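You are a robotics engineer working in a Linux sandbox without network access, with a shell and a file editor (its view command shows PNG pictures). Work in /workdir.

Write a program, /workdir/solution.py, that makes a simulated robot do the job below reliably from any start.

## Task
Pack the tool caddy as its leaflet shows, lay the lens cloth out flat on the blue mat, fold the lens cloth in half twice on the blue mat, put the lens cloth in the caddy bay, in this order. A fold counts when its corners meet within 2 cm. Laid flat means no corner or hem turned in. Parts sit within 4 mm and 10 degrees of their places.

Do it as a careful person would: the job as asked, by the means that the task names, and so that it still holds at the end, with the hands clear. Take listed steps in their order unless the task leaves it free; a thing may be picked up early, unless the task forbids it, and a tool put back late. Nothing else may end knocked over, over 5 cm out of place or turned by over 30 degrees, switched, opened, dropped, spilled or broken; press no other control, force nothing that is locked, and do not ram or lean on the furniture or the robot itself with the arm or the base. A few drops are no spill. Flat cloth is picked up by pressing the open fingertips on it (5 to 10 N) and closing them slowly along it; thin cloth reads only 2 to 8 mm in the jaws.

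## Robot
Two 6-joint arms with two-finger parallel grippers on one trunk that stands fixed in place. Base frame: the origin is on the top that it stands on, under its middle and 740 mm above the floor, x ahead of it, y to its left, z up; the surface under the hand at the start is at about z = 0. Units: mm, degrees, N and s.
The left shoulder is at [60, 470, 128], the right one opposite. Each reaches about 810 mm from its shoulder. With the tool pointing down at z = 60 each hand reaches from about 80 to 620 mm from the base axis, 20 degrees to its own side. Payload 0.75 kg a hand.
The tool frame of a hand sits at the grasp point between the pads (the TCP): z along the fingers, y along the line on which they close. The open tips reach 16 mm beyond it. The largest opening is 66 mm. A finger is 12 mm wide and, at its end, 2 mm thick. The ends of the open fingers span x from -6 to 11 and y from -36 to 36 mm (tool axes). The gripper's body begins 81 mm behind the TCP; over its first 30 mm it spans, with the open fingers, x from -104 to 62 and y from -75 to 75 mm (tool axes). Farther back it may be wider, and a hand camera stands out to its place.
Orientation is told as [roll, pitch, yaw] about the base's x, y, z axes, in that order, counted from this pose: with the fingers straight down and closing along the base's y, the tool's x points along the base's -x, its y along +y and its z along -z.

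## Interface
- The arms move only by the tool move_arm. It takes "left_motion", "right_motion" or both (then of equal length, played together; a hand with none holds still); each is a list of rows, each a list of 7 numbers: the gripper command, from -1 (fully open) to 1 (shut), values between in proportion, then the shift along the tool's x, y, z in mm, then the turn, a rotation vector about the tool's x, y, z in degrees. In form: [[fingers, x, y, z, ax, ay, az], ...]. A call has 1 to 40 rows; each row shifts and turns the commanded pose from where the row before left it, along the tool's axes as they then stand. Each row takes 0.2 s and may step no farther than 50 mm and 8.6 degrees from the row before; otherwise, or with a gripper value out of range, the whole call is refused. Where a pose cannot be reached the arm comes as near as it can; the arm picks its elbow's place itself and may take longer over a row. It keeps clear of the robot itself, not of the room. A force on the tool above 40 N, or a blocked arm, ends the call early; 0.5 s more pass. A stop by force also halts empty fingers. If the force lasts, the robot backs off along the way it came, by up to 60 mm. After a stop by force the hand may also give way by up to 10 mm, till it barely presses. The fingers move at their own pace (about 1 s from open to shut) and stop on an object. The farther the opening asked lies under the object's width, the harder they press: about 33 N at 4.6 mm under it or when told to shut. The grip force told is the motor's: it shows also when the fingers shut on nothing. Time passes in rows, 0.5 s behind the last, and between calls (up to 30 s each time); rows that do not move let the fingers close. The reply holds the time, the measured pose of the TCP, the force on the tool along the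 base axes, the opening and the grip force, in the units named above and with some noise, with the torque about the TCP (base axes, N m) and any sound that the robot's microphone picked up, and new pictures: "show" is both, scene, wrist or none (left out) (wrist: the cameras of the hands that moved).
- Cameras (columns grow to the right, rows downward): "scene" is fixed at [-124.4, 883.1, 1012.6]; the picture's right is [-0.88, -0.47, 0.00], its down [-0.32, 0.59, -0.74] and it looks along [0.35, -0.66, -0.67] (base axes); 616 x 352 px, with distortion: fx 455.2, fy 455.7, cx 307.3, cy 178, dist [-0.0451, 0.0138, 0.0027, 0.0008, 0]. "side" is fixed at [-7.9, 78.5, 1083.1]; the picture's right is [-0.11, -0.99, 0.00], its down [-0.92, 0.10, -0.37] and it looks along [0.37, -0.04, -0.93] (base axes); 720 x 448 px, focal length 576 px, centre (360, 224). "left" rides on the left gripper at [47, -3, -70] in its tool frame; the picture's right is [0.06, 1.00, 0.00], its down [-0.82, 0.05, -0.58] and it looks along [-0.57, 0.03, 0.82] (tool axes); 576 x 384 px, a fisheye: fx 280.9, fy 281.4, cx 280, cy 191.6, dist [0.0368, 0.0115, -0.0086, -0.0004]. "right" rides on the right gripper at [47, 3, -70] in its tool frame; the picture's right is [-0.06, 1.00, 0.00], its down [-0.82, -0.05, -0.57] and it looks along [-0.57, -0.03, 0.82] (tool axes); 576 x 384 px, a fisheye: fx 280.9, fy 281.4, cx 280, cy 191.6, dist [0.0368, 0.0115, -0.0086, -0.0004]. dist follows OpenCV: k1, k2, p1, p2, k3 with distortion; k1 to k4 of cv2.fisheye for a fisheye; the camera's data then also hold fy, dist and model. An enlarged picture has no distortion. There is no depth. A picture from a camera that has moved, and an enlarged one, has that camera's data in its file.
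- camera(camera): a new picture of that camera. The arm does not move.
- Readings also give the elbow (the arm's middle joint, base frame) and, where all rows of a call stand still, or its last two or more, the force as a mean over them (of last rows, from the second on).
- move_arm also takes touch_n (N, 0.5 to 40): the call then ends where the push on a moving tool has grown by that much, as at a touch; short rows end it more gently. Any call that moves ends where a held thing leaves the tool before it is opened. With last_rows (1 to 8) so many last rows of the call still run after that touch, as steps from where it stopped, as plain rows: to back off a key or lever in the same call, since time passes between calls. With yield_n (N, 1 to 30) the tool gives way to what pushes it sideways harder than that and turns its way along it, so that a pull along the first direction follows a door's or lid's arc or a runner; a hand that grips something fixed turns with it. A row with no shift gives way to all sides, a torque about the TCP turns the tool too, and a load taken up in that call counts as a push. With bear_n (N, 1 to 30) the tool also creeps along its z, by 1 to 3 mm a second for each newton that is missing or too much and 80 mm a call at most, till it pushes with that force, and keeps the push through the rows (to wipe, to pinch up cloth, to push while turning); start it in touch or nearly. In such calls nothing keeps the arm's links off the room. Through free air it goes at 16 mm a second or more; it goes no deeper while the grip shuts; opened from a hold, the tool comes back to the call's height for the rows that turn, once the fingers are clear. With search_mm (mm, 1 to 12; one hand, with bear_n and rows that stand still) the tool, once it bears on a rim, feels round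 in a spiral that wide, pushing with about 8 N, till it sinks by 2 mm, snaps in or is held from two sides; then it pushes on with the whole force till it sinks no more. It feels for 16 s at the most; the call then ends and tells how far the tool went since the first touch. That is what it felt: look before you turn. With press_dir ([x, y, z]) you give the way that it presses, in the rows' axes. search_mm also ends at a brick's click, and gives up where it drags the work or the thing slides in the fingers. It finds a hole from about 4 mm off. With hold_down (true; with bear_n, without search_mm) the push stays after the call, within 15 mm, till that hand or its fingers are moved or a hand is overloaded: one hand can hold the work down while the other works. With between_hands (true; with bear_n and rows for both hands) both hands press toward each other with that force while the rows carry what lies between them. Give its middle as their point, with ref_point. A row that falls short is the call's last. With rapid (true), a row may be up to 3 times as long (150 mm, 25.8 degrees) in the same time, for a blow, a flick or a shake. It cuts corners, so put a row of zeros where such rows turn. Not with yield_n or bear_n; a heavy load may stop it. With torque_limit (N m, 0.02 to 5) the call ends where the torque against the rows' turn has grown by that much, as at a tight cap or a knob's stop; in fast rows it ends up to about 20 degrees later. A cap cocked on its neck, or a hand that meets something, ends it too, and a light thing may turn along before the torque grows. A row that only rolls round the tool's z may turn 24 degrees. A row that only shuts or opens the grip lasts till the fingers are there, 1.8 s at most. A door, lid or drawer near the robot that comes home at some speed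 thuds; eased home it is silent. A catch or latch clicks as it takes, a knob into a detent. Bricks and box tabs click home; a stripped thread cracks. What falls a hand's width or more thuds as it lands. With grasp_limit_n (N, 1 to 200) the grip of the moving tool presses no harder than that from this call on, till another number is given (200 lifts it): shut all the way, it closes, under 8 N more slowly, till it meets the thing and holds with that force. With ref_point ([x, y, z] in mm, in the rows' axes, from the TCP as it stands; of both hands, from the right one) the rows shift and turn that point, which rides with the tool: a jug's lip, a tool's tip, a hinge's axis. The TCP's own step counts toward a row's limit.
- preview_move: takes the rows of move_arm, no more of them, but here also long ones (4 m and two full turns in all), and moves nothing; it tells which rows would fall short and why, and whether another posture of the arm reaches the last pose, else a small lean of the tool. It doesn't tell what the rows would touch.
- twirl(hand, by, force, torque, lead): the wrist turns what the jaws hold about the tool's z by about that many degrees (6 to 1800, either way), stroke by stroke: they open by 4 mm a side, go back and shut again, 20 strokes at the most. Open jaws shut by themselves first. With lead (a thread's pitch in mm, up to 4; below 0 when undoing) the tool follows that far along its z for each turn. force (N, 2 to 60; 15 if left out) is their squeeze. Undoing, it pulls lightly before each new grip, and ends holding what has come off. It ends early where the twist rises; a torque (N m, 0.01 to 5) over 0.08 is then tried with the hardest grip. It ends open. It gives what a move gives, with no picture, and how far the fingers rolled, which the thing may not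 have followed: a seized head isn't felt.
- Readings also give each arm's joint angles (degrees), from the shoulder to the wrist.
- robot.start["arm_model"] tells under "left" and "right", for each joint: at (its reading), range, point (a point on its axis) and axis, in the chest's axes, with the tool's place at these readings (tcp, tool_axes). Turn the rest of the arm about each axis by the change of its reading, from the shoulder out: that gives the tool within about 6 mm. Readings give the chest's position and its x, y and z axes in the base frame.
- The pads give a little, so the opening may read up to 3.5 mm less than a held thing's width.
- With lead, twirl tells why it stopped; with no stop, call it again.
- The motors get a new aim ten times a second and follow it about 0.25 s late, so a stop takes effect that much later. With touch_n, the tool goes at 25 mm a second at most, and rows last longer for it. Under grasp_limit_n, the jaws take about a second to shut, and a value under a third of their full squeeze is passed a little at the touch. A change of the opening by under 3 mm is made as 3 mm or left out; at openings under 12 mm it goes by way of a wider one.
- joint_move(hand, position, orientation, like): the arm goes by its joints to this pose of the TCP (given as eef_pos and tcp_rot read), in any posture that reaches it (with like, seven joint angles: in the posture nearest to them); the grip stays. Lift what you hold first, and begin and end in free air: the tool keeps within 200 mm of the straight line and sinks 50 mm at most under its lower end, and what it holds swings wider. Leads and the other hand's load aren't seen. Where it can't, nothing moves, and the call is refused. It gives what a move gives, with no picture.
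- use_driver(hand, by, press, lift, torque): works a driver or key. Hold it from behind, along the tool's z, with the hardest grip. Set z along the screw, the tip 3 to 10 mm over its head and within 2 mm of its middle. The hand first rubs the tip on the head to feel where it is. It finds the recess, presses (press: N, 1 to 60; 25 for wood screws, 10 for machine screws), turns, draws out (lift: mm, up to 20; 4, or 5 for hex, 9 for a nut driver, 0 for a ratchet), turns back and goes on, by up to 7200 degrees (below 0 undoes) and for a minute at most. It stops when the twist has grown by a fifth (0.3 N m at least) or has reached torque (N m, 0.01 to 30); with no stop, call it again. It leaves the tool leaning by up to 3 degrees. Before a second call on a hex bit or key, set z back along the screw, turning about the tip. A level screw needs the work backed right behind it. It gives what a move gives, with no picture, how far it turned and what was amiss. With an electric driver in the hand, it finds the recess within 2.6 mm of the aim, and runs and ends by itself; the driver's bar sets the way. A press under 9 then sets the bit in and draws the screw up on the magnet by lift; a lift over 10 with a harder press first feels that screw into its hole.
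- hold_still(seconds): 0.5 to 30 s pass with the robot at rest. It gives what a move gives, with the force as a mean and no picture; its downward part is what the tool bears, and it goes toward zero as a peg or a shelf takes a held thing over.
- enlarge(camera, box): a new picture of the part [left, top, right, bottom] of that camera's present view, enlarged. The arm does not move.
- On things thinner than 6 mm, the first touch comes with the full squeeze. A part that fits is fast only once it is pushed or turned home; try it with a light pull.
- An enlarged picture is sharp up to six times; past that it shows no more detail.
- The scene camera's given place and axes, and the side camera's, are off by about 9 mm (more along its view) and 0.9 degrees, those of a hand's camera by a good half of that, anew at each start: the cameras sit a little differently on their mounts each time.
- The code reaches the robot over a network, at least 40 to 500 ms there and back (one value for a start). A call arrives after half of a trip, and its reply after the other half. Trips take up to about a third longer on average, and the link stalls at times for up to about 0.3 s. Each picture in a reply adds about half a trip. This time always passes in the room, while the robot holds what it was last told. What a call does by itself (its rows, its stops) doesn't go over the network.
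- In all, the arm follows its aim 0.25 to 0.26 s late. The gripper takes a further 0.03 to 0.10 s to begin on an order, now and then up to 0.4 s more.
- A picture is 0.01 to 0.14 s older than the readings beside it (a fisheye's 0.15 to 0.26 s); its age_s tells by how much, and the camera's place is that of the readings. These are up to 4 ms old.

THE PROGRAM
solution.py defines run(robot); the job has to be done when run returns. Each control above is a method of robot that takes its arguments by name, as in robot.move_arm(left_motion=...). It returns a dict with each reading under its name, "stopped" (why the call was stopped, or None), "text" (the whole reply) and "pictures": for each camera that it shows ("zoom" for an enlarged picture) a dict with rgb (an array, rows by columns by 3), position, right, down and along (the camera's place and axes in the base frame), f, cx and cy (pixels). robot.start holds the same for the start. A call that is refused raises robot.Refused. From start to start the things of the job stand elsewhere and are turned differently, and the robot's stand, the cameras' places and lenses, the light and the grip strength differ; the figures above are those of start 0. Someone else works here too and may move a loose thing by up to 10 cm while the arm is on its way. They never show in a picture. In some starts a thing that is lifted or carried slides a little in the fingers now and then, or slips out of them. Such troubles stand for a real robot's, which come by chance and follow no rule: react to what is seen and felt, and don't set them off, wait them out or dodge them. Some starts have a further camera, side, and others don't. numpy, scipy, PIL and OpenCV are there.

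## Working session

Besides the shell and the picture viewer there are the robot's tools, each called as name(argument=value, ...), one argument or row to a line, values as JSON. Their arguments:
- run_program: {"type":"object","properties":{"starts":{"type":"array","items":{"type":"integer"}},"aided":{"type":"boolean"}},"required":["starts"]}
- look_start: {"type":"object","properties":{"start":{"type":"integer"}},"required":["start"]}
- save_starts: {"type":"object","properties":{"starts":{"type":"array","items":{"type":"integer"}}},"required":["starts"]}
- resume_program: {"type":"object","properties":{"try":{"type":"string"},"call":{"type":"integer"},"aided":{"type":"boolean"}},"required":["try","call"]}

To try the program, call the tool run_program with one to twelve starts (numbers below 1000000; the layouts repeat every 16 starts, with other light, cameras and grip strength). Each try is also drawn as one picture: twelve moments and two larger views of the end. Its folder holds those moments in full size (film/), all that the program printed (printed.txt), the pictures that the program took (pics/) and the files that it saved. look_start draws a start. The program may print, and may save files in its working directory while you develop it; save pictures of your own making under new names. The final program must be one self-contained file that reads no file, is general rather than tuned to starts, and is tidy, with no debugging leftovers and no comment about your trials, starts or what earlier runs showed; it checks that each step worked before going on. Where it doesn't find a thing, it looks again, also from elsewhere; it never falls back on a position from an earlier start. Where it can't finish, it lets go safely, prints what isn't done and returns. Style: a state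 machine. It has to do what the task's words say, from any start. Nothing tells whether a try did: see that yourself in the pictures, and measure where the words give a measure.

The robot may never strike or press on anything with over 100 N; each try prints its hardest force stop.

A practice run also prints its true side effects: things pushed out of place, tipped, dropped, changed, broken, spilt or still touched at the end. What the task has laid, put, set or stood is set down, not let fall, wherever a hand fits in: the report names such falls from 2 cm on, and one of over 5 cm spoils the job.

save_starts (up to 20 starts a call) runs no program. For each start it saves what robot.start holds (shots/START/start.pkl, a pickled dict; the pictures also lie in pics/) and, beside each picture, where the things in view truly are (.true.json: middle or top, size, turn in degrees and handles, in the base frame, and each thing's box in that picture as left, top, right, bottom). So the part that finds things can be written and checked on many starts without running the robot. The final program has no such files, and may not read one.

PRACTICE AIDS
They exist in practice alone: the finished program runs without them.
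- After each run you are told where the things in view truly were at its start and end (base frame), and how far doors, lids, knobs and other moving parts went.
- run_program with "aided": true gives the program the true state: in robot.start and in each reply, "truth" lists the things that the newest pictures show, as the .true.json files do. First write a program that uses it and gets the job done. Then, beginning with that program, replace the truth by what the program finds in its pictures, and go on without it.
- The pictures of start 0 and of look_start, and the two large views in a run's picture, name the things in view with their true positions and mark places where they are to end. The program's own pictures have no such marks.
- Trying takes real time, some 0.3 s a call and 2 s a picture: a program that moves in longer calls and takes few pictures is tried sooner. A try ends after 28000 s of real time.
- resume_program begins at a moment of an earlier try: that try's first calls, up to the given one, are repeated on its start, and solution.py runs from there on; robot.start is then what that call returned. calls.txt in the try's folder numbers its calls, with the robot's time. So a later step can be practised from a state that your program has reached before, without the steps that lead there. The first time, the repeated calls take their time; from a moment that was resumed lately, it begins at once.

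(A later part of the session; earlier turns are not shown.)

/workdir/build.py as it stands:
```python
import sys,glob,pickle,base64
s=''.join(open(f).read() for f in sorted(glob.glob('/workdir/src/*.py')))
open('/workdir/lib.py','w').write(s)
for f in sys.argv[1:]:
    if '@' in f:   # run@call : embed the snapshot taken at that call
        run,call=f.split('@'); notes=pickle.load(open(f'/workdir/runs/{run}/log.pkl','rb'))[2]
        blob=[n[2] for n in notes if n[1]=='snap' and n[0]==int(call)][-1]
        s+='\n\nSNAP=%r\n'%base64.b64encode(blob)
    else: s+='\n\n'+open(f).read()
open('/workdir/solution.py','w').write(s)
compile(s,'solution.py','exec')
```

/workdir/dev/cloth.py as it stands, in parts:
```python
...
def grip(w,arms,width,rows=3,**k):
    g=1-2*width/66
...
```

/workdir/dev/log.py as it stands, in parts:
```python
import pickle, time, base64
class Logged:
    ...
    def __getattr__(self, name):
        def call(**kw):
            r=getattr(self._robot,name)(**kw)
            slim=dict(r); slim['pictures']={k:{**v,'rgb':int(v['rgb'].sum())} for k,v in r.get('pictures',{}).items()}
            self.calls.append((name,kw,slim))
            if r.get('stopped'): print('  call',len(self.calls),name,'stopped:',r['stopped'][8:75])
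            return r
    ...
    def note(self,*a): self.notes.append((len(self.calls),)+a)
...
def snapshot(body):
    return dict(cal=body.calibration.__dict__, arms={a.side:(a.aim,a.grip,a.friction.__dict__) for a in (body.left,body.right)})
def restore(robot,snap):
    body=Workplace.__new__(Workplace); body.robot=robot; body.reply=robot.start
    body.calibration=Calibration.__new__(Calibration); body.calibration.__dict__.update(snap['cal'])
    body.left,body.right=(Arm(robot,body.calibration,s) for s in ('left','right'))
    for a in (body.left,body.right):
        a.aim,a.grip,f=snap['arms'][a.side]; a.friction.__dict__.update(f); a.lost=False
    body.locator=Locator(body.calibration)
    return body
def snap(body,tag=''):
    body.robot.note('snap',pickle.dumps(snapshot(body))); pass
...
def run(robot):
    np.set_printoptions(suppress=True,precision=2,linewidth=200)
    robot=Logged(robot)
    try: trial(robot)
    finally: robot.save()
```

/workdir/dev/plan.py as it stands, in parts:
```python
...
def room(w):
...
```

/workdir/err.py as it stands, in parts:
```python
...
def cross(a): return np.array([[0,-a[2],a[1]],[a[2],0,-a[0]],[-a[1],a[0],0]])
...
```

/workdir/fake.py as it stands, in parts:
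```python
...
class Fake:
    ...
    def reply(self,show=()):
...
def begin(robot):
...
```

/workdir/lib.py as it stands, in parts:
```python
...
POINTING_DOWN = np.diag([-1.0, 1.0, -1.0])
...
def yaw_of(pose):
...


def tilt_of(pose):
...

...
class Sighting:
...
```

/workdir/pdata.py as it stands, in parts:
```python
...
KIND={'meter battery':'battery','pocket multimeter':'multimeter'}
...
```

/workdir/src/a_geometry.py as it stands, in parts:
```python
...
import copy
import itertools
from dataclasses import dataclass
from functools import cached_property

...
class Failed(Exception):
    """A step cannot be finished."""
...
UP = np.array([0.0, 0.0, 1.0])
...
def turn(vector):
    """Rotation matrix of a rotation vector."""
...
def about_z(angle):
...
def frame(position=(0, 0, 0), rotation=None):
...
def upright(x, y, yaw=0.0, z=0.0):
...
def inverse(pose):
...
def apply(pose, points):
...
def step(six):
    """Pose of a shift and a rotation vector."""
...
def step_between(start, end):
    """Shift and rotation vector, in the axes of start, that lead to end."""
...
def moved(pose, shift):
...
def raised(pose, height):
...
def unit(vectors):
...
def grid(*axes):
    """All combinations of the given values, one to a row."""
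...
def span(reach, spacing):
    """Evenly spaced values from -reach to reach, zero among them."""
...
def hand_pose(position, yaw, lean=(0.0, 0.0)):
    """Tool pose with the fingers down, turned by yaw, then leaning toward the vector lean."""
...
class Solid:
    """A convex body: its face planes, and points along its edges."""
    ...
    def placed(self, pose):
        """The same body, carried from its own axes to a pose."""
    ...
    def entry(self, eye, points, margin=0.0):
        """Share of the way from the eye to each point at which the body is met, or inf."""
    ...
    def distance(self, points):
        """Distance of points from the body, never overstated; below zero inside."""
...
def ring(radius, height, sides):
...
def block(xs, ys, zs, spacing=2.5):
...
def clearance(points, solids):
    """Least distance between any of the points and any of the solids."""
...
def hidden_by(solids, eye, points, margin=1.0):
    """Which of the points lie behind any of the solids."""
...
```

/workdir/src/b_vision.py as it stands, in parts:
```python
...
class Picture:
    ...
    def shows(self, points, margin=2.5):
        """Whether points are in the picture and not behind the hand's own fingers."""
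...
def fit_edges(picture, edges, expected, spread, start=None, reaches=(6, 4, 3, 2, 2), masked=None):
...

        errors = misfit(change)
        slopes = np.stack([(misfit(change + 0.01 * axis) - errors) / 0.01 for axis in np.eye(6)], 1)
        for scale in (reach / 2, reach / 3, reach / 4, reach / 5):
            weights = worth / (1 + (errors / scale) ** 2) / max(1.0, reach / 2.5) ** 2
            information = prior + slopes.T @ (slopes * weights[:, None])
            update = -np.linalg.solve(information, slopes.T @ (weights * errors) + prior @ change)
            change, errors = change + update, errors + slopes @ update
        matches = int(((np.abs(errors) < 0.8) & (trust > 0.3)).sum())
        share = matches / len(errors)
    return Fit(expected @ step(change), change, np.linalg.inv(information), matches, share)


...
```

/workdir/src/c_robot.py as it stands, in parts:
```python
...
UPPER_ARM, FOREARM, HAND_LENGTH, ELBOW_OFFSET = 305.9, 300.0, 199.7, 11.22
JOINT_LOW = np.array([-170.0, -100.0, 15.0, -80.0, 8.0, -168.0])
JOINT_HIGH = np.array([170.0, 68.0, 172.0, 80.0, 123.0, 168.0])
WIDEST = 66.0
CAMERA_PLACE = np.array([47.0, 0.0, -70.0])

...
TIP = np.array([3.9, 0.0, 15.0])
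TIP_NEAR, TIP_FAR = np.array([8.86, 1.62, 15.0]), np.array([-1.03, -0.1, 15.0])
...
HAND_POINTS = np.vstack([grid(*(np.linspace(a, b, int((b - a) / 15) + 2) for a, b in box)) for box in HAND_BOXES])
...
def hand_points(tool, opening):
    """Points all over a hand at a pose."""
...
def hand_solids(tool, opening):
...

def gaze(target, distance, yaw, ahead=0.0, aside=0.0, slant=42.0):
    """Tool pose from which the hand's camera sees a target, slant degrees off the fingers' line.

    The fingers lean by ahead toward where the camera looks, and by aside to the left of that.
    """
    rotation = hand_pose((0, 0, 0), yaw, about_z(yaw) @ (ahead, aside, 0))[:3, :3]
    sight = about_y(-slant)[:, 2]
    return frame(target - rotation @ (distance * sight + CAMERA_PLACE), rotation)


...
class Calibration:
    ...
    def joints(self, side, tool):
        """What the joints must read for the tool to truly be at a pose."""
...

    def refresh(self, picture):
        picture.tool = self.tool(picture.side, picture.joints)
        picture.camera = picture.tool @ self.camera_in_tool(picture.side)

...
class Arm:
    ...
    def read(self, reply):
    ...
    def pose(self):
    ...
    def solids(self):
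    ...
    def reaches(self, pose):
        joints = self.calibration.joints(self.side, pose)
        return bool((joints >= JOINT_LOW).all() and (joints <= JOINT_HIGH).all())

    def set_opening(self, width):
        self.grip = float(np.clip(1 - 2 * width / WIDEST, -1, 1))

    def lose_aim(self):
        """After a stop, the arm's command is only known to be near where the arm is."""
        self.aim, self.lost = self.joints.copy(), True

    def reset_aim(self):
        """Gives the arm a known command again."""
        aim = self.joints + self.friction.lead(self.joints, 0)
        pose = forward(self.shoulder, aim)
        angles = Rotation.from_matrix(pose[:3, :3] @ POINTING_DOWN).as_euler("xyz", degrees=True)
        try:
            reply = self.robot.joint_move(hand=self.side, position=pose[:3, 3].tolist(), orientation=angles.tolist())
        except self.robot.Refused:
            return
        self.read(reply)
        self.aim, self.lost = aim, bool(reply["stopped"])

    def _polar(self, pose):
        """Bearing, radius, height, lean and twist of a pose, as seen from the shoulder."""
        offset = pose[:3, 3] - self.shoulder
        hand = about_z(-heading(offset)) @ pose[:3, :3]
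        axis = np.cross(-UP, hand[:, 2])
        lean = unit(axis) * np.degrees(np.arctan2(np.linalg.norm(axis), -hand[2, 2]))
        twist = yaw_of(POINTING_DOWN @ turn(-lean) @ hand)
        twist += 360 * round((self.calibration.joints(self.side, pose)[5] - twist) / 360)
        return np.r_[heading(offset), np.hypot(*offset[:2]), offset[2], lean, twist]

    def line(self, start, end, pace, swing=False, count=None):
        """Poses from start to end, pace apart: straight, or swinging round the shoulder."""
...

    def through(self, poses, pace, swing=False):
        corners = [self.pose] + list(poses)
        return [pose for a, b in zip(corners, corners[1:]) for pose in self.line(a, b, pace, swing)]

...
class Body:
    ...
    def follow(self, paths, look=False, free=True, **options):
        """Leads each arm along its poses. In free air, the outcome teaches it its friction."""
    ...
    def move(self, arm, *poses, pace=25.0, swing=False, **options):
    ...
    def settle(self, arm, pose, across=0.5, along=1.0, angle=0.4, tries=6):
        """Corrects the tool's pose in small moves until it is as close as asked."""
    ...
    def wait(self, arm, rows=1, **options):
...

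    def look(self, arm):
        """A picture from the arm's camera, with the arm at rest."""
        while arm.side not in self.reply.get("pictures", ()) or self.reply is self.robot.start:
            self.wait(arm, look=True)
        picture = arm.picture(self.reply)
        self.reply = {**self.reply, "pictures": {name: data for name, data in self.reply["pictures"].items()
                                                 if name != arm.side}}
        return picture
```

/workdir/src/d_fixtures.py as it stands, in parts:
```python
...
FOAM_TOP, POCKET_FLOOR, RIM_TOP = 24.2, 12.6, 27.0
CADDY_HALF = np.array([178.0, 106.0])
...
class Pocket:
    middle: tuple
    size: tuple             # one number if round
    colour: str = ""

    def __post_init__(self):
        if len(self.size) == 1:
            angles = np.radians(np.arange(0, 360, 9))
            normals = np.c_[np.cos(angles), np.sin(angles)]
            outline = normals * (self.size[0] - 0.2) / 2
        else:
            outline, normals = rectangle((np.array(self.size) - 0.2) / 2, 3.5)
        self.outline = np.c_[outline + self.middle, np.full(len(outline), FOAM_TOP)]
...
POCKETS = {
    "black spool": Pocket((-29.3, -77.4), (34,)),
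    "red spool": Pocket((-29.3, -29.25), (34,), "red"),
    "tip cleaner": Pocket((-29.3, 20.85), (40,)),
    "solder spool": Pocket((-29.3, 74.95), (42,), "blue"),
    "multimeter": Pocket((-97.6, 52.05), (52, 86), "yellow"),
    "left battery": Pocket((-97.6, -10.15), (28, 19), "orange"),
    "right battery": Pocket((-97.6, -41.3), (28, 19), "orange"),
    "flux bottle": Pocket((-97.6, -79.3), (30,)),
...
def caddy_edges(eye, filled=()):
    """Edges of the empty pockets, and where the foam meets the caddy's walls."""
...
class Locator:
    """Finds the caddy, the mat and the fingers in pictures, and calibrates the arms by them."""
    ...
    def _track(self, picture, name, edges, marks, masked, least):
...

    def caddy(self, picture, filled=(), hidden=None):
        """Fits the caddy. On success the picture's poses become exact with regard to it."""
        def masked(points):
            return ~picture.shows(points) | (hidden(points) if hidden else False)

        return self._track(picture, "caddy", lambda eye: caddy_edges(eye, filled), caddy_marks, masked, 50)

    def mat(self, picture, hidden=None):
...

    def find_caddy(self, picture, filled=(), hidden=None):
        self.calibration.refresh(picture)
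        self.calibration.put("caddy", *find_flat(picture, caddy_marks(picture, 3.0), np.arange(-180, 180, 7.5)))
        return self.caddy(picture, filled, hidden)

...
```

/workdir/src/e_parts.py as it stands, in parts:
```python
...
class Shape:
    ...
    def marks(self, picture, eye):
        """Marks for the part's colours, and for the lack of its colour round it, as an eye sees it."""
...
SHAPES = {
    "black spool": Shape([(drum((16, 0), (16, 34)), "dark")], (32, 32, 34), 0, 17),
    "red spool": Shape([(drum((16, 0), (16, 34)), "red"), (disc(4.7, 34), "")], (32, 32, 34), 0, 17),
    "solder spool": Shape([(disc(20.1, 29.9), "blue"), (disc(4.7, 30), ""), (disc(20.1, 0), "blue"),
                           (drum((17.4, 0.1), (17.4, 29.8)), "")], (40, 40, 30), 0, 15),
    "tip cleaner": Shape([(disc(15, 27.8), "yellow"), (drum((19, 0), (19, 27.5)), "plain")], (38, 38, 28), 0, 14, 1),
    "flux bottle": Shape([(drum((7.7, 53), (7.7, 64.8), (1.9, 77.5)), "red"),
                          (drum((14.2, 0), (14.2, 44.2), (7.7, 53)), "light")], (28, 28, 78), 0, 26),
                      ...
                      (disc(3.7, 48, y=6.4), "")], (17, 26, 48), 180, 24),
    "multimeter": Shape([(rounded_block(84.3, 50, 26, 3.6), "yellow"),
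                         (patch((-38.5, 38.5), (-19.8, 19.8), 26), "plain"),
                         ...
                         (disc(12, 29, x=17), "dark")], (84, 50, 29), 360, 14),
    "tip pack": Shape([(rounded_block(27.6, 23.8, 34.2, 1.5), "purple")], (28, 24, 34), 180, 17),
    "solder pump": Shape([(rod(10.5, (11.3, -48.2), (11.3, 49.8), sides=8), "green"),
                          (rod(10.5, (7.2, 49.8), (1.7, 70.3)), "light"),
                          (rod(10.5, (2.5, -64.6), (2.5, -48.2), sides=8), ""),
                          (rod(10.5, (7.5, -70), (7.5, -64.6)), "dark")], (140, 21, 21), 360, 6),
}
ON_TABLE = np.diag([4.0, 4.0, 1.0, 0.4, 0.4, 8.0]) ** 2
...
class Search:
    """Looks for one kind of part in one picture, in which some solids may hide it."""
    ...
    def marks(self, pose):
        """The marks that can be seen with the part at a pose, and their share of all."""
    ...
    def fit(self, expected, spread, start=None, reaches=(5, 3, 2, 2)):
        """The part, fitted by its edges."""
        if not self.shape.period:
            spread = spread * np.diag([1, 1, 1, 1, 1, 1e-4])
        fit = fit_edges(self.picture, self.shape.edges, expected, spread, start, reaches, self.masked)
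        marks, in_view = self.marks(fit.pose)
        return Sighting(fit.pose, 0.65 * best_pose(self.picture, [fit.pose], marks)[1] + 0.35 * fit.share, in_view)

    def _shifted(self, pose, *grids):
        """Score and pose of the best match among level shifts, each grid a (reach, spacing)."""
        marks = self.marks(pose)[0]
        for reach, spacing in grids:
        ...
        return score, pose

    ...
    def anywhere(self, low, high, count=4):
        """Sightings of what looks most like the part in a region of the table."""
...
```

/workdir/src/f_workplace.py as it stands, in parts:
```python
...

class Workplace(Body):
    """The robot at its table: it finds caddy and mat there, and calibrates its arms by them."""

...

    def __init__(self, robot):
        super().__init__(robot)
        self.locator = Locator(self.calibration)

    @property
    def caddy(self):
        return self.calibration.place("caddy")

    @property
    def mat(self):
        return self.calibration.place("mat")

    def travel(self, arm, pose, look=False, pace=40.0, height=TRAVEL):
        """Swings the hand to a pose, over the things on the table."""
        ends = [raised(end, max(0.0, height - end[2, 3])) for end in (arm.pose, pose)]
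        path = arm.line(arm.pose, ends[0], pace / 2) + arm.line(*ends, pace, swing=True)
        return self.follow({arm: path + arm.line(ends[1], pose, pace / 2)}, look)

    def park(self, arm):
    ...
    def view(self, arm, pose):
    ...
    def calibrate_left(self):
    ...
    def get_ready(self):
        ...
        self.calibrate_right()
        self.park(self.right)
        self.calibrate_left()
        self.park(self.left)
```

```bash
cd /workdir
python3 - <<'E'
s=open('src/b_vision.py').read()
s=s.replace("(np.abs(errors) < 0.8)","(np.abs(errors) < 0.4 * reach)")
open('src/b_vision.py','w').write(s)
s=open('src/e_parts.py').read()
s=s.replace('''            spread = spread * np.diag([1, 1, 1, 1, 1, 1e-4])
''','''            unturned = np.array([1, 1, 1, 1, 1, 0.01])
            spread = spread * np.outer(unturned, unturned)
''').replace("(140, 21, 21), 360, 6)","(140, 21, 21), 360, 5)")
open('src/e_parts.py','w').write(s)
s=open('src/c_robot.py').read()
s=s.replace('''def gaze(target''','''def hand_gap(tool, opening, large, small=()):
    """Least distance from a hand to large and to small solids."""
    near = [solid for solid in small if solid.distance(tool[None, :3, 3])[0] < 150]
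    points = hand_points(tool, opening)
    gap = clearance(points, [*large, *near])
    if near:
        gap = min(gap, clearance(np.vstack([solid.points for solid in near]), hand_solids(tool, opening)))
    return gap


def fingers_at(point, yaw, lean=0.0, roll=0.0, opening=0.0):
    """Tool pose with the fingertips' middle over a point and their lowest corner at its height.

    The fingers lean toward where the camera looks, and roll to the left of that.
    """
    ahead = about_z(yaw)[:, 0]
    rotation = turn(ahead * roll) @ hand_pose((0, 0, 0), yaw, ahead[:2] * lean)[:3, :3]
    lift = 5 * abs(rotation[2, 0]) + opening / 2 * abs(rotation[2, 1])
    return frame(point + lift * UP - rotation @ TIP, rotation)


def gaze(target''')
s=s.replace('''        return bool((joints >= JOINT_LOW).all() and (joints <= JOINT_HIGH).all())
''','''        return bool((joints >= JOINT_LOW).all() and (joints <= JOINT_HIGH).all())

    def stretch(self, pose):
        """Distance from the shoulder to the wrist."""
        return np.linalg.norm(pose[:3, 3] - HAND_LENGTH * pose[:3, 2] - self.shoulder)

    def at_ease(self, pose):
        return self.stretch(pose) < FULL_STRETCH and self.reaches(pose)

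    def eased(self, pose):
        """The pose, leaning outward or inward about the fingertips as far as it takes to reach it."""
        tip = apply(pose, TIP)
        axis = np.cross(unit((tip - self.shoulder) * (1, 1, 0)), UP)
        leaning = (frame(tip, turn(axis * angle) @ pose[:3, :3]) @ frame(-TIP)
                   for angle in sorted(span(44, 2), key=abs))
        return next(filter(self.at_ease, leaning), pose)

    def twist(self, pose):
        return self.calibration.joints(self.side, pose)[5]
''').replace("WIDEST = 66.0\n","WIDEST, FULL_STRETCH = 66.0, 588.0\n").replace("round((self.calibration.joints(self.side, pose)[5] - twist)","round((self.twist(pose) - twist)")
s=s.replace('''    def look(self, arm):''','''    def grip(self, arms, width, rows=3, **options):
        """Moves the fingers evenly to a width, and gives them the time to get there."""
        starts = {arm: arm.grip for arm in arms}
        for arm in arms:
            arm.set_opening(width)
        grips = {arm: np.linspace(starts[arm], arm.grip, rows + 1)[1:] for arm in arms}
        return self.play({arm: [arm.aim] * (rows + 2) for arm in arms}, grips=grips, **options)

    def look(self, arm):''')
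open('src/c_robot.py','w').write(s)
s=open('src/d_fixtures.py').read()
s=s.replace('''    def caddy(self, picture, filled=(), hidden=None):
        """Fits the caddy. On success the picture's poses become exact with regard to it."""
        def masked(points):
            return ~picture.shows(points) | (hidden(points) if hidden else False)

        return self._track(picture, "caddy", lambda eye: caddy_edges(eye, filled), caddy_marks, masked, 50)
''','''    def caddy(self, picture, filled=(), solids=(), least=50):
        """Fits the caddy. On success the picture's poses become exact with regard to it."""
        def masked(points):
            return ~picture.shows(points) | hidden_by(solids, picture.camera[:3, 3], points, 2.0)

        return self._track(picture, "caddy", lambda eye: caddy_edges(eye, filled), caddy_marks, masked, least)
''').replace("def find_caddy(self, picture, filled=(), hidden=None):","def find_caddy(self, picture, filled=()):").replace("return self.caddy(picture, filled, hidden)","return self.caddy(picture, filled)")
s=s.replace('''    size: tuple             # one number if round
    colour: str = ""
''','''    size: tuple             # one number if round
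    colour: str = ""
''')
open('src/d_fixtures.py','w').write(s)
s=open('src/c_robot.py').read()
s=s.replace('''    def refresh(self, picture):''','''    def loosen(self, name, spread):
        """Allows for a thing having been nudged."""
        self.covariance[self.part[name], self.part[name]] += np.diag(np.square(spread))

    def refresh(self, picture):''')
open('src/c_robot.py','w').write(s)
s=open('src/f_workplace.py').read()
s=s.replace('''        self.locator = Locator(self.calibration)
''','''        self.locator = Locator(self.calibration)
        self.room = upright(0, 0)
''').replace('''    def travel(self''','''    @property
    def furniture(self):
        """The table, the leaflet's stand behind the caddy, and the feet of the arms."""
        return [TABLE, LEAFLET.placed(self.room)] + [solid.placed(frame(arm.shoulder * (1, 1, 0)))
                                                      for arm in (self.left, self.right) for solid in ARM_FOOT]

    def travel(self''').replace('''        self.park(self.right)
        self.calibrate_left()''','''        self.room = self.caddy
        self.park(self.right)
        self.calibrate_left()''').replace('''class Workplace(Body):''','''TABLE = block((-500, 900), (-900, 900), (-50, -1), 500)
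LEAFLET = Solid(np.vstack([grid((196, 390), (-192, 235), (0,)), grid((348, 390), (-192, 235), (258,))]), 500)
ARM_FOOT = [Solid(np.vstack([ring(radius, 0, 16), ring(radius, height, 16)]), 500)
            for radius, height in ((106, 12), (70, 150))]
CADDY = block(*zip(-CADDY_HALF, CADDY_HALF), (0, RIM_TOP), 500)


class Workplace(Body):''')
open('src/f_workplace.py','w').write(s)
E
cat > src/g_packing.py <<'E'


# ---------------------------------------------------------------- packing

# The leaflet's steps 2 to 4, each as (kind of part, pocket).
LEAFLET_STEPS = (
    (("black spool", "black spool"), ("red spool", "red spool"), ("tip cleaner", "tip cleaner"),
     ("solder spool", "solder spool")),
    (("flux bottle", "flux bottle"), ("battery", "right battery"), ("battery", "left battery"),
     ("multimeter", "multimeter")),
    (("tip pack", "tip pack"), ("solder pump", "solder pump")),
)
POCKET_DEPTH = FOAM_TOP - POCKET_FLOOR
PADS = frame((3.4, 0, 8))


@dataclass(eq=False)
class Part:
    shape: Shape
    pocket: str
    pose: np.ndarray = None     # None while it is not known where the part is
    score: float = 0.0
    packed: bool = False

    @property
    def body(self):
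        return self.shape.hull.placed(self.pose)

    def seats(self):
        """The poses in the caddy's axes in which the part sits as the leaflet shows."""
        return [upright(*POCKETS[self.pocket].middle, yaw - 90, POCKET_FLOOR)
                for yaw in np.arange(0, 360, self.shape.period or 20)]


@dataclass
class Grasp:
    in_hand: np.ndarray         # the part's pose in the tool's axes
    width: float
    opening: float = 0.0        # of the fingers as they come down
    seat: np.ndarray = None

    def tool(self, pose):
        return pose @ inverse(self.in_hand)

    @property
    def shortfall(self):
        """How far above the pocket's floor the part still is when the fingertips reach the foam."""
        corners = grid((TIP_FAR[0], TIP_NEAR[0]), (0,), (TIP[2],))
        return max(0.0, POCKET_DEPTH + 0.8 - apply(inverse(self.in_hand), corners)[:, 2].min())

    def play(self, *spread):
        """Covariance in the part's axes, from its freedom between the pads in the tool's axes."""
        moves = np.array([step_between(self.in_hand, PADS @ step(0.01 * axis) @ inverse(PADS) @ self.in_hand) / 0.01
                          for axis in np.diag(spread)])
        return moves.T @ moves


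def grasps(shape, lean):
    """The ways of holding a part from above with the fingers leaning so."""
    for yaw in np.arange(0, 360, 90 if shape.period else 15):
        width = shape.size[1 if yaw % 180 == 0 else 0]
        if width < WIDEST - 10:
            point = about_z(yaw) @ (7 * np.sin(np.radians(lean)), 0, shape.grip_height)
            yield Grasp(inverse(fingers_at(point, yaw, lean)), width)


class Packing:
    """The states that put the parts into their pockets, one after the other, with the right hand."""

    SURVEY = (((150, -250), 70, -25), ((310, -350), 25, -20), ((330, -540), -15, -20), ((520, -540), -10, -10),
              ((660, -470), 0, 0), ((500, -360), 15, -10), ((560, -330), 40, -10), ((620, -600), -30, 0),
              ((640, -420), -40, 5), ((420, -450), -60, -15), ((420, -260), 80, -15), ((230, -330), -20, -20),
              ((90, -200), 110, -20), ((220, -600), -60, -25))
    SURE, LIKELY = 0.75, 0.6

    def __init__(self, place, then):
        self.place, self.arm, self.then = place, place.right, then
        self.parts = [Part(SHAPES[kind], pocket) for parts in LEAFLET_STEPS for kind, pocket in parts]
        self.part = self.grasp = None
        self.bias = np.eye(4)
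        self.tries = Counter()

    # ------------------------------------------------------------ what is where

    @property
    def loose(self):
        return [part for part in self.parts if not part.packed]

    @property
    def filled(self):
        return [part.pocket for part in self.parts if part.packed]

    def bodies(self, but=None):
        return [part.body for part in self.parts if part.pose is not None and part is not but]

    @property
    def fixed(self):
        return self.place.furniture + [CADDY.placed(self.place.caddy)]

    def confirm(self, picture, part):
        """Checks a loose part against a picture, and forgets its place if it is plainly not there."""
        search = Search(picture, part.shape, self.fixed + self.bodies(part))
        if search.marks(part.pose)[1] < 0.75:
            return False
        found = search.fit(part.pose, ON_TABLE, reaches=(8, 5, 3, 2, 2))
        if found.score < self.SURE:
            found = max(found, search.near(part.pose), key=lambda sighting: sighting.score)
        if found.score > self.LIKELY:
            part.pose, part.score = found.pose, max(part.score, found.score)
        elif found.score < 0.35 or part is self.part:
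            part.pose, part.score = None, 0.0
        return found.score > self.LIKELY

    def discover(self, picture):
        """Looks in a picture for the parts whose place is not sure."""
        low, high = (-40, self.place.room[1, 3] - 470), (770, self.place.room[1, 3] + 100)
        shapes = dict.fromkeys(part.shape for part in self.loose if part.score < self.SURE)
        sightings = [(found, shape) for shape in shapes
                     for found in Search(picture, shape, self.fixed).anywhere(low, high)
                     if found.score > self.LIKELY and found.in_view > 0.7]
        for found, shape in sorted(sightings, key=lambda entry: -entry[0].score):
            middle = apply(found.pose, [shape.middle])
            rivals = [part for part in self.loose if part.pose is not None and part.body.distance(middle)[0] < 6]
            part = min((part for part in self.loose if part.shape is shape), key=lambda part: (part not in rivals, part.score))
            if all(other.score < found.score for other in rivals + [part]):
                for other in rivals:
                    other.pose, other.score = None, 0.0
                part.pose, part.score = found.pose, found.score

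    def observe(self, picture):
        """Brings the loose parts up to date. Tells whether the one in work was seen in its place."""
        seen = [part for part in self.loose if part.pose is not None and self.confirm(picture, part)]
        self.discover(picture)
        return self.part in seen

    def see_caddy(self, picture, held=()):
        """Fits the caddy, and notes how the tool's pose in the picture differs from the one reckoned."""
        fit = self.place.locator.caddy(picture, self.filled, self.bodies(self.part) + list(held), least=25)
        self.bias = picture.tool @ inverse(self.arm.pose)
        if fit:
            for part in self.parts:
                if part.packed:
                    part.pose = self.place.caddy @ part.seats()[0]
        return fit

    def see_held(self, picture):
        """Measures how the part sits in the hand. Tells whether it is there."""
        search, grasp = Search(picture, self.part.shape), self.grasp
        expected = picture.tool @ grasp.in_hand
        found = search.fit(expected, grasp.play(1.5, 0.8, 1.0, 0.6, 1.0, 1.2), reaches=(12, 8, 6, 4, 3, 3))
        if found.score < self.SURE:
            slid = search.around(expected, grasp.play(5, 0.8, 6, 1, 10, 1.5), (12, 8, 6, 4, 3, 3))
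            found = slid if slid.score > found.score + 0.04 else found
        if found.score > 0.5:
            grasp.in_hand = inverse(picture.tool) @ found.pose
        return self.holds

    @property
    def holds(self):
        return -5 < self.arm.opening - self.grasp.width < 3

    # ------------------------------------------------------------ planning

    def room_for(self, tool, opening, fixed, bodies):
        return min(hand_gap(raised(tool, height), opening, fixed, bodies) for height in (0, 25))

    def best_seat(self, grasp, twist):
        """Cost and pose of the easiest way to seat the part with a grasp."""
        fixed, bodies = self.place.furniture, self.bodies(self.part)
        best = (np.inf, None)
        for seat in self.part.seats():
            tool = raised(grasp.tool(self.place.caddy @ seat), grasp.shortfall)
            if self.arm.at_ease(tool) and self.arm.reaches(raised(tool, 70)) and abs(self.arm.twist(tool)) < 160:
                gap = self.room_for(tool, grasp.width + 7, fixed, bodies)
                cost = crowding(gap + 2) + 0.01 * abs(self.arm.twist(tool)) + 0.01 * abs(self.arm.twist(tool) - twist)
                best = min(best, (cost, seat), key=lambda entry: entry[0])
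        return best

    def plan(self):
        """The easiest grasp that picks the part up where it is and also seats it."""
        fixed, bodies = self.fixed, self.bodies(self.part)
        best = (np.inf, None)
        for lean in sorted(span(36, 6), key=abs):
            picks = []
            for grasp in grasps(self.part.shape, lean):
                tool = grasp.tool(self.part.pose)
                twist = self.arm.twist(tool)
                cost = abs(lean) / 5 + 0.005 * abs(twist) + 0.02 * min(abs(twist - self.arm.joints[5]), 60)
                if cost < best[0] and self.arm.at_ease(tool) and abs(twist) < 160:
                    spare = np.clip(self.room_for(tool, grasp.width, fixed[1:], bodies) / 2, 3.5, 8)
                    grasp.opening = min(grasp.width + 2 * spare, WIDEST)
                    picks.append((cost + crowding(self.room_for(tool, grasp.opening, fixed[1:], bodies)), grasp, twist))
            for cost, grasp, twist in sorted(picks, key=lambda entry: entry[0])[:4]:
                if cost < best[0]:
                    seating, grasp.seat = self.best_seat(grasp, twist)
                    best = min(best, (cost + seating, grasp), key=lambda entry: entry[0])
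        return best[1]

    def above(self, tool, least, held=False, start=None):
        """The tool's pose, raised by least or more, so that it clears everything on its way there."""
        fixed, bodies = self.fixed[1:], self.bodies(self.part if held else None)
        for height in least + np.arange(0, 130, 10):
            goal = self.arm.eased(raised(tool, height))
            if all(hand_gap(pose, self.grasp.opening, fixed[:1] + fixed[-1:], bodies) > 10 for pose in [goal]):
                break
        return goal

    def carrying_path(self, goal):
        """Lowest way on which the held part and the hand clear everything: up, then over to the goal."""
        arm, in_hand = self.arm, self.grasp.in_hand
        fixed, bodies = [LEAFLET.placed(self.place.room), CADDY.placed(self.place.caddy)], self.bodies(self.part)
        for height in range(45, 126, 10):
            ends = [arm.eased(raised(end, height - (end @ in_hand)[2, 3])) for end in (arm.pose, goal)]
            path = arm.line(*ends, 14, swing=True)
            if all(clearance(apply(tool @ in_hand, self.part.shape.hull.points), fixed + bodies) > 11
                   and hand_gap(tool, self.grasp.width, fixed, bodies) > 9 for tool in path):
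                break
        return ends

    def over_pocket(self, height):
        """Tool pose that holds the part in line with its pocket, that high above the floor."""
        return inverse(self.bias) @ self.grasp.tool(raised(self.place.caddy @ self.grasp.seat, height))

    @property
    def offset(self):
        """The held part's place with regard to its seat."""
        return (self.bias @ self.arm.pose @ self.grasp.in_hand - self.place.caddy @ self.grasp.seat)[:3, 3]

    # ------------------------------------------------------------ states

    def survey(self):
        self.attempt("survey", 8, "a part for the caddy cannot be found")
        self.part = None
        self.arm.set_opening(WIDEST)
        for (x, y), yaw, ahead in self.SURVEY:
            self.observe(self.place.view(self.arm, gaze((x, y, 0), 330, yaw, ahead)))
            if all(part.score > self.SURE for part in self.loose):
                break
        return self.choose if all(part.pose is not None for part in self.loose) else self.survey

    def choose(self):
        if not self.loose:
            return self.then
        if any(part.pose is None for part in self.loose):
            return self.survey
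        self.part = self.loose[0]
        self.attempt(self.part.pocket, 8, f"the {self.part.pocket} could not be packed")
        self.grasp = self.plan()
        if self.grasp is None:
            raise Failed(f"there is no way to pick up the {self.part.pocket}")
        return self.approach

    def approach(self):
        """Looks at the part from close above."""
        shape, tool = self.part.shape, self.grasp.tool(self.part.pose)
        back = tool[:3, 0] * (1, 1, 0) * (8 + shape.size[0] / 6)
        self.arm.set_opening(max(self.grasp.opening, 50))
        self.place.travel(self.arm, self.above(moved(tool, back), shape.size[2] - shape.grip_height + 30), look=True)
        if not self.observe(self.place.look(self.arm)) or any(part.pose is None for part in self.loose):
            return self.choose
        self.grasp = self.plan()
        if self.grasp is None or np.linalg.norm(step_between(tool, self.grasp.tool(self.part.pose))) > 25:
            return self.choose
        return self.take

    def take(self):
        """Brings the fingers down round the part, checks that it is between them, and shuts them."""
        place, arm, part, grasp = self.place, self.arm, self.part, self.grasp
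        tool = grasp.tool(part.pose)
        arm.set_opening(grasp.opening)
        over = arm.eased(raised(tool, part.shape.size[2] - part.shape.grip_height + 12))
        if not place.move(arm, arm.eased(raised(tool, arm.pose[2, 3] - tool[2, 3])), over, over, tool, pace=12, look=True):
            return self.back_off
        found = Search(place.look(arm), part.shape).fit(part.pose, ON_TABLE / 4, reaches=(14, 10, 6, 4, 3, 3))
        if found.score < 0.5:
            return self.back_off
        part.pose = found.pose
        place.settle(arm, grasp.tool(part.pose), across=1.5, along=1.5, angle=2.0, tries=2)
        grasp.in_hand = inverse(arm.pose) @ part.pose
        grasp.in_hand[1, 3] = 0
        place.grip([arm], 0, look=True)
        return self.carry if self.see_held(place.look(arm)) else self.back_off

    def back_off(self):
        """Opens the fingers and lifts them clear."""
        self.place.grip([self.arm], self.grasp.opening, 1)
        self.place.move(self.arm, self.arm.eased(raised(self.arm.pose, 70)), pace=15)
        return self.choose

    def carry(self):
        place, arm = self.place, self.arm
        self.bias = np.eye(4)
        goal = self.over_pocket(0)
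        up, there = self.carrying_path(moved(goal, -20 * goal[:3, 0]))
        if place.move(arm, raised(arm.pose, 12), up, pace=15):
            place.move(arm, there, pace=30, swing=True, look=True)
        if not self.holds:
            return self.dropped
        picture = place.look(arm)
        self.see_caddy(picture, [self.part.shape.hull.placed(picture.tool @ self.grasp.in_hand)])
        return self.align if self.see_held(picture) else self.dropped

    def dropped(self):
        self.part.pose, self.part.score = None, 0.0
        return self.back_off

    def align(self):
        """Holds the part just over its pocket."""
        place, arm = self.place, self.arm
        hover = POCKET_DEPTH + 4 + (self.grasp.shortfall > 3)
        place.move(arm, self.over_pocket(max(hover, self.offset[2])), self.over_pocket(hover), pace=10, look=True)
        for _ in range(2):
            picture = place.look(arm)
            self.see_caddy(picture, [self.part.shape.hull.placed(picture.tool @ self.grasp.in_hand)])
            if not self.see_held(picture):
                return self.dropped
            far_off = np.hypot(*self.offset[:2]) > 2
            place.settle(arm, self.over_pocket(hover), across=0.45, along=1.5, angle=0.45, tries=4)
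            if not far_off:
                break
        return self.insert

    def insert(self):
        """Lowers the part into its pocket; if it meets the foam, it feels for the pocket."""
        place, arm, grasp = self.place, self.arm, self.grasp
        self.attempt((self.part.pocket, "insert"), 8, f"the {self.part.pocket} does not go into its pocket")
        probe = float(np.clip(8 / arm.stiffness, 3.5, 5.5))
        place.move(arm, self.over_pocket(POCKET_DEPTH - probe), pace=3, free=False)
        if self.offset[2] > POCKET_DEPTH - 2:
            down = (arm.pose[:3, :3].T @ -UP).tolist()
            place.wait(arm, 2, bear_n=4, search_mm=3, press_dir=down)
            arm.lose_aim()
        if not self.holds:
            return self.dropped
        if self.offset[2] > POCKET_DEPTH - 2:
            place.move(arm, raised(arm.pose, 8), pace=4, free=False)
            return self.align
        place.move(arm, raised(arm.pose, grasp.shortfall + 0.5 - self.offset[2]), pace=3, free=False)
        return self.release

    def release(self):
        """Lets the part go, and checks from above that it sits in its place."""
        place, arm, part = self.place, self.arm, self.part
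        place.grip([arm], self.grasp.width + 7, 2)
        part.pose = place.caddy @ self.grasp.seat
        clear = raised(arm.pose, part.shape.size[2] - part.shape.grip_height + 15)
        place.move(arm, clear, pace=12)
        arm.set_opening(WIDEST)
        back = moved(clear, clear[:3, 0] * (1, 1, 0) * 30)
        place.move(arm, arm.eased(raised(clear, 115 - clear[2, 3])), arm.eased(raised(back, 135 - back[2, 3])), look=True)
        picture = place.look(arm)
        place.calibration.loosen("caddy", (1.0, 1.0, 0.3))
        part.packed = True
        self.see_caddy(picture, [part.body])
        seat = place.caddy @ self.grasp.seat
        found = Search(picture, part.shape, self.bodies(part)).around(seat, np.diag([1.5, 1.5, 3, 3, 3, 2]) ** 2)
        self.last = found
        return self.choose

    def attempt(self, what, most, complaint):
        self.tries[what] += 1
        if self.tries[what] > most:
            raise Failed(complaint)


def crowding(gap):
    """Cost of passing something that closely."""
    return np.inf if gap < 0.5 else 0.3 * max(0.0, 8 - gap) ** 2
E
python3 - <<'E'
s=open('/workdir/src/e_parts.py').read()
s=s.replace('''    def _shifted(self''','''    def around(self, expected, spread, reaches=(5, 3, 2, 2)):
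        """The part, as far from a pose as a covariance allows."""
        start, _ = search(self.picture, expected, spread, self.marks(expected)[0], count=400)
        if not self.shape.period:
            start = start @ frame(rotation=about_z(-step_between(expected, start)[5]))
        return max(self.fit(expected, spread, start, reaches), self.fit(expected, spread, None, reaches),
                   key=lambda found: found.score)

    def _shifted(self''')
open('/workdir/src/e_parts.py','w').write(s)
s=open('/workdir/src/a_geometry.py').read()
s=s.replace("import itertools\n","import itertools\nfrom collections import Counter\n")
open('/workdir/src/a_geometry.py','w').write(s)
E
python3 build.py
```

```text
(no output)
```

```bash
cd /workdir && python3 - <<'E'
s=open('src/c_robot.py').read()
s=s.replace('''    def through(self''','''    def routes(self, start, end, pace):
        """Ways of swinging from start to end: the direct one, then others that keep nearer the shoulder."""
        offsets = [(pose[:3, 3] - self.shoulder) * (1, 1, 0) for pose in (start, end)]
        for pull in (0, 70, 140, 220):
            most = max(250.0, max(map(np.linalg.norm, offsets)) - pull)
            inner = [self.eased(moved(pose, unit(offset) * min(0.0, most - np.linalg.norm(offset)))) if pull else pose
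                     for pose, offset in zip((start, end), offsets)]
            corners = [start, *inner, end]
            yield [pose for a, b in zip(corners, corners[1:]) if not np.allclose(a, b)
                   for pose in self.line(a, b, pace, swing=True)] or [end]

    def through(self''')
open('src/c_robot.py','w').write(s)
s=open('src/f_workplace.py').read()
s=s.replace('''        path = arm.line(arm.pose, ends[0], pace / 2) + arm.line(*ends, pace, swing=True)
''','''        swing = max(arm.routes(*ends, pace),
                    key=lambda route: min(25, *(clearance(apply(tool, HAND_POINTS), self.backdrop) for tool in route)))
        path = arm.line(arm.pose, ends[0], pace / 2) + swing
''')
s=s.replace('''    @property
    def furniture(self):
        """The table, the leaflet's stand behind the caddy, and the feet of the arms."""
        return [TABLE, LEAFLET.placed(self.room)] + [solid.placed(frame(arm.shoulder * (1, 1, 0)))
                                                      for arm in (self.left, self.right) for solid in ARM_FOOT]
''','''    @property
    def furniture(self):
        """The backdrop and the feet of the arms."""
        return self.backdrop + [solid.placed(frame(arm.shoulder * (1, 1, 0)))
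                                for arm in (self.left, self.right) for solid in ARM_FOOT]
''').replace("        self.room = upright(0, 0)\n","        self.backdrop, self.right_edge = [], None\n").replace("        self.room = self.caddy\n","        self.backdrop = [solid.placed(self.caddy) for solid in (LEAFLET, WALL)]\n        self.right_edge = self.caddy[1, 3] - 470\n")
s=s.replace("TABLE = block((-500, 900), (-900, 900), (-50, -1), 500)\n","# The leaflet's stand and the wall, in the axes of the caddy, which stands in front of them.\nWALL = block((382, 500), (-900, 1200), (0, 900), 500)\n")
open('src/f_workplace.py','w').write(s)
s=open('src/g_packing.py').read()
a=s.index("    def above(self"); b=s.index("    def over_pocket(self")
s=s[:a]+'''    def viewpoint(self):
        """Tool pose a little behind and above the grasp, clear of the part's neighbours."""
        shape, tool = self.part.shape, self.grasp.tool(self.part.pose)
        tops = [body.corners[:, 2].max() + 12 for body in self.bodies() if body.distance(tool[None, :3, 3])[0] < 80]
        height = max(shape.size[2] + 30, *tops) - shape.grip_height
        poses = (self.arm.eased(moved(tool, height * UP + tool[:3, 0] * (1, 1, 0) * back))
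                 for back in (8 + shape.size[0] / 6, 0))
        return max(poses, key=lambda pose: min(10, hand_gap(pose, WIDEST, self.place.furniture)))

    def carrying_path(self, goal):
        """Lowest way on which the held part and the hand clear everything: up, then over to the goal."""
        arm, in_hand, fixed, bodies = self.arm, self.grasp.in_hand, self.fixed, self.bodies(self.part)

        def clear(tool):
            return (clearance(apply(tool @ in_hand, self.part.shape.hull.points), fixed + bodies) > 11
                    and hand_gap(tool, self.grasp.width, fixed, bodies) > 8)

        for height in (45, 62, 75, 105):
            ends = [arm.eased(raised(end, height - (end @ in_hand)[2, 3])) for end in (arm.pose, goal)]
            for close, route in zip(arm.routes(*ends, 12), arm.routes(*ends, 30)):
                if all(map(clear, close)):
                    return arm.through([raised(arm.pose, 12), ends[0], ends[0]], 15) + route
        return arm.through([raised(arm.pose, 12), ends[0], ends[0]], 15) + route

'''+s[b:]
s=s.replace('''        shape, tool = self.part.shape, self.grasp.tool(self.part.pose)
        back = tool[:3, 0] * (1, 1, 0) * (8 + shape.size[0] / 6)
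''','''        tool = self.grasp.tool(self.part.pose)
''').replace("self.above(moved(tool, back), shape.size[2] - shape.grip_height + 30)","self.viewpoint()")
s=s.replace('''        up, there = self.carrying_path(moved(goal, -20 * goal[:3, 0]))
        if place.move(arm, raised(arm.pose, 12), up, pace=15):
            place.move(arm, there, pace=30, swing=True, look=True)
''','''        place.follow({arm: self.carrying_path(moved(goal, -20 * goal[:3, 0]))}, look=True)
''').replace("fixed[1:]","fixed").replace("(-40, self.place.room[1, 3] - 470), (770, self.place.room[1, 3] + 100)","(-40, self.place.right_edge), (770, self.place.right_edge + 570)")
s=s.replace("place.move(arm, clear, pace=12)","place.move(arm, clear, pace=12, free=False)")
open('src/g_packing.py','w').write(s)
s=open('dev/log.py').read()
s=s.replace("if r.get('stopped'): print('  call',len(self.calls),name,'stopped:',r['stopped'][8:75])","if r.get('stopped') or 'out of reach' in r['text']: say('  call',name,'stopped:',(r['stopped'] or 'OUT OF REACH')[:90])")
s=s.replace("import pickle, time, base64","""import pickle, time, base64, traceback
LOG={}
def say(*a):
    if 'f' not in LOG: LOG['f']=open('say.txt','w')
    print('[%d]'%len(LOG['robot'].calls),*a,file=LOG['f'],flush=True)""")
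s=s.replace("return dict(cal=body.calibration.__dict__,","return dict(room=(body.right_edge,), cal=body.calibration.__dict__,")
s=s.replace("    body.locator=Locator(body.calibration)\n","    body.locator=Locator(body.calibration)\n    body.backdrop=[s.placed(body.caddy) for s in (LEAFLET,WALL)]; body.right_edge=body.caddy[1,3]-470\n")
s=s.replace("""    robot=Logged(robot)
    try: trial(robot)
""","""    robot=LOG['robot']=Logged(robot)
    try: trial(robot)
    except Exception: say(traceback.format_exc()); print(traceback.format_exc()[-300:])
""")
open('dev/log.py','w').write(s)
E
cat > dev/packlog.py <<'E'
def spy(cls,name,show):
    f=getattr(cls,name)
    def g(self,*a,**k):
        r=f(self,*a,**k); show(self,r,*a); return r
    setattr(cls,name,g)
FITS=[]
spy(Search,'fit',lambda s,r,*a:FITS.append(r))
def held_line(p,r,picture):
    g=p.grasp; say('    held',np.round([f.score for f in FITS],2),'in_hand',(inverse(PADS)@g.in_hand)[:3,3].round(1),g.in_hand[:3,2].round(3),'open',p.arm.opening,'off',p.offset.round(1)); FITS.clear()
    LOG['robot'].note('held',p.part.pocket,picture.tool,picture.camera,g.in_hand.copy())
spy(Packing,'see_held',held_line)
spy(Packing,'see_caddy',lambda p,r,*a:(FITS.clear(),say('    caddy',r and (r.matches,round(r.share,2),r.change.round(1)),'bias',((p.bias@p.arm.pose)-p.arm.pose)[:3,3].round(1))))
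spy(Packing,'observe',lambda p,r,*a:(FITS.clear(),say('    seen',r,' '.join('%.2f'%q.score for q in p.loose))))
spy(Body,'settle',lambda b,r,arm,pose:say('    settle',r,(arm.pose-pose)[:3,3].round(1),step_between(arm.pose,pose)[3:].round(1)))
def pack(w):
    p=Packing(w,None); state=p.survey
    while state:
        name=state.__name__; t0=time.process_time()
        try: state=state()
        except Failed as e: say('FAILED',e); print('FAILED',e); break
        g=p.grasp; extra=''
        if name in('choose','approach') and g and p.part and p.part.pose is not None:
            T=g.tool(p.part.pose); extra=f'at {p.part.pose[:3,3].round(1)} yaw {yaw_of(T@frame(rotation=POINTING_DOWN)):.0f} lean {180-tilt_of(T):.0f} open {g.opening:.0f} seat twist {p.arm.twist(g.tool(w.caddy@g.seat)):.0f}'
        if name in('align','insert'): extra=f'off {p.offset.round(1)} F {p.arm.force}'
        if name=='release': extra=f'score {p.last.score:.2f} {step_between(w.caddy@g.seat,p.last.pose).round(1)}'; snap(w)
        say(name,p.part and p.part.pocket,extra,'t=%d cpu=%.1f'%(w.reply['time_s'],time.process_time()-t0)); w.robot.note('state',name,p.part and p.part.pocket)
    print({k if isinstance(k,str) else k[0]+'*':v for k,v in p.tries.items() if v>1},int(w.reply['time_s']))
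    return p
E
cat > dev/p1.py <<'E'
def trial(robot):
    w=begin(robot); pack(w); w.park(w.right); snap(w)
E
python3 build.py dev/log.py dev/packlog.py dev/p1.py
cat > dryp.py <<'E'
"""dry run of the packing with the truth in place of vision"""
from fake import *
import fake,os
from pdata import KIND
S.begin=lambda robot:room(fake.begin(robot)); S.Logged.save=lambda s:0
def room(w):
    w.backdrop=[s.placed(w.caddy) for s in (S.LEAFLET,S.WALL)]; w.right_edge=w.caddy[1,3]-470; return w
def observe(p,picture):
    if all(q.pose is None for q in p.parts):
        T=[t for t in p.place.robot.start['truth'] if t['name'] in lay.PARTS]
        for q in p.parts:
            kind=[k for k,v in S.SHAPES.items() if v is q.shape][0]
            t=[t for t in T if KIND.get(t['name'],t['name'])==kind or t['name']=='wire spool' and kind in('red spool','black spool')][0]; T.remove(t)
            q.pose=upright(*t['centre'][:2],t['yaw']); q.score=.9
    return True
S.Packing.observe=observe; S.Packing.holds=True; S.Locator.caddy=lambda *a,**k:None
S.Search.fit=lambda s,e,*a,**k:S.Sighting(e,.9,1)
for s in map(int,sys.argv[1:]):
    print('=====',s); S.LOG['f']=open(f'tmp/dry{s}.txt','w'); S.run(Fake(s))
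E
export OMP_NUM_THREADS=1 OPENBLAS_NUM_THREADS=1; time python3 dryp.py 0; grep -v '^\[[0-9]*\]     ' tmp/dry0.txt | head -24
```

```text
===== 0
{} 278
[1] survey None  t=4 cpu=0.0
[1] choose black spool at [ 394. -521.    0.] yaw -4 lean 0 open 48 seat twist -5 t=4 cpu=0.2
[2] approach black spool at [ 394. -521.    0.] yaw -4 lean 0 open 48 seat twist -5 t=9 cpu=0.3
[4] take black spool  t=14 cpu=0.0
[5] carry black spool  t=19 cpu=0.2
[6] align black spool off [ 0.   0.  15.6] F [0. 0. 0.] t=21 cpu=0.0
[8] insert black spool off [0.  0.  0.5] F [0. 0. 0.] t=25 cpu=0.0
[11] release black spool score 0.90 [0. 0. 0. 0. 0. 0.] t=31 cpu=0.1
[11] choose red spool at [ 547. -254.    0.] yaw 53 lean 0 open 48 seat twist -16 t=31 cpu=0.3
[12] approach red spool at [ 547. -254.    0.] yaw 53 lean 0 open 48 seat twist -16 t=35 cpu=0.3
[14] take red spool  t=39 cpu=0.0
[15] carry red spool  t=43 cpu=0.1
[16] align red spool off [ 0.   0.  15.6] F [0. 0. 0.] t=46 cpu=0.0
[18] insert red spool off [ 0.  -0.   0.5] F [0. 0. 0.] t=50 cpu=0.0
[21] release red spool score 0.90 [0. 0. 0. 0. 0. 0.] t=56 cpu=0.1
[21] choose tip cleaner at [ 152. -346.    0.] yaw 68 lean 0 open 54 seat twist -2 t=56 cpu=0.3
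[22] approach tip cleaner at [ 152. -346.    0.] yaw 68 lean 0 open 54 seat twist -2 t=59 cpu=0.3
[24] take tip cleaner  t=64 cpu=0.0
[25] carry tip cleaner  t=69 cpu=0.4
[26] align tip cleaner off [ 0.  -0.  15.6] F [0. 0. 0.] t=72 cpu=0.0
[28] insert tip cleaner off [ 0.  -0.   0.5] F [0. 0. 0.] t=76 cpu=0.0
[31] release tip cleaner score 0.90 [0. 0. 0. 0. 0. 0.] t=82 cpu=0.1
[31] choose solder spool at [  91. -232.    0.] yaw 86 lean 0 open 56 seat twist -4 t=82 cpu=0.3
[32] approach solder spool at [  91. -232.    0.] yaw 86 lean 0 open 56 seat twist -4 t=86 cpu=0.3
real	0m10.723s
user	0m10.155s
sys	0m0.412s
```

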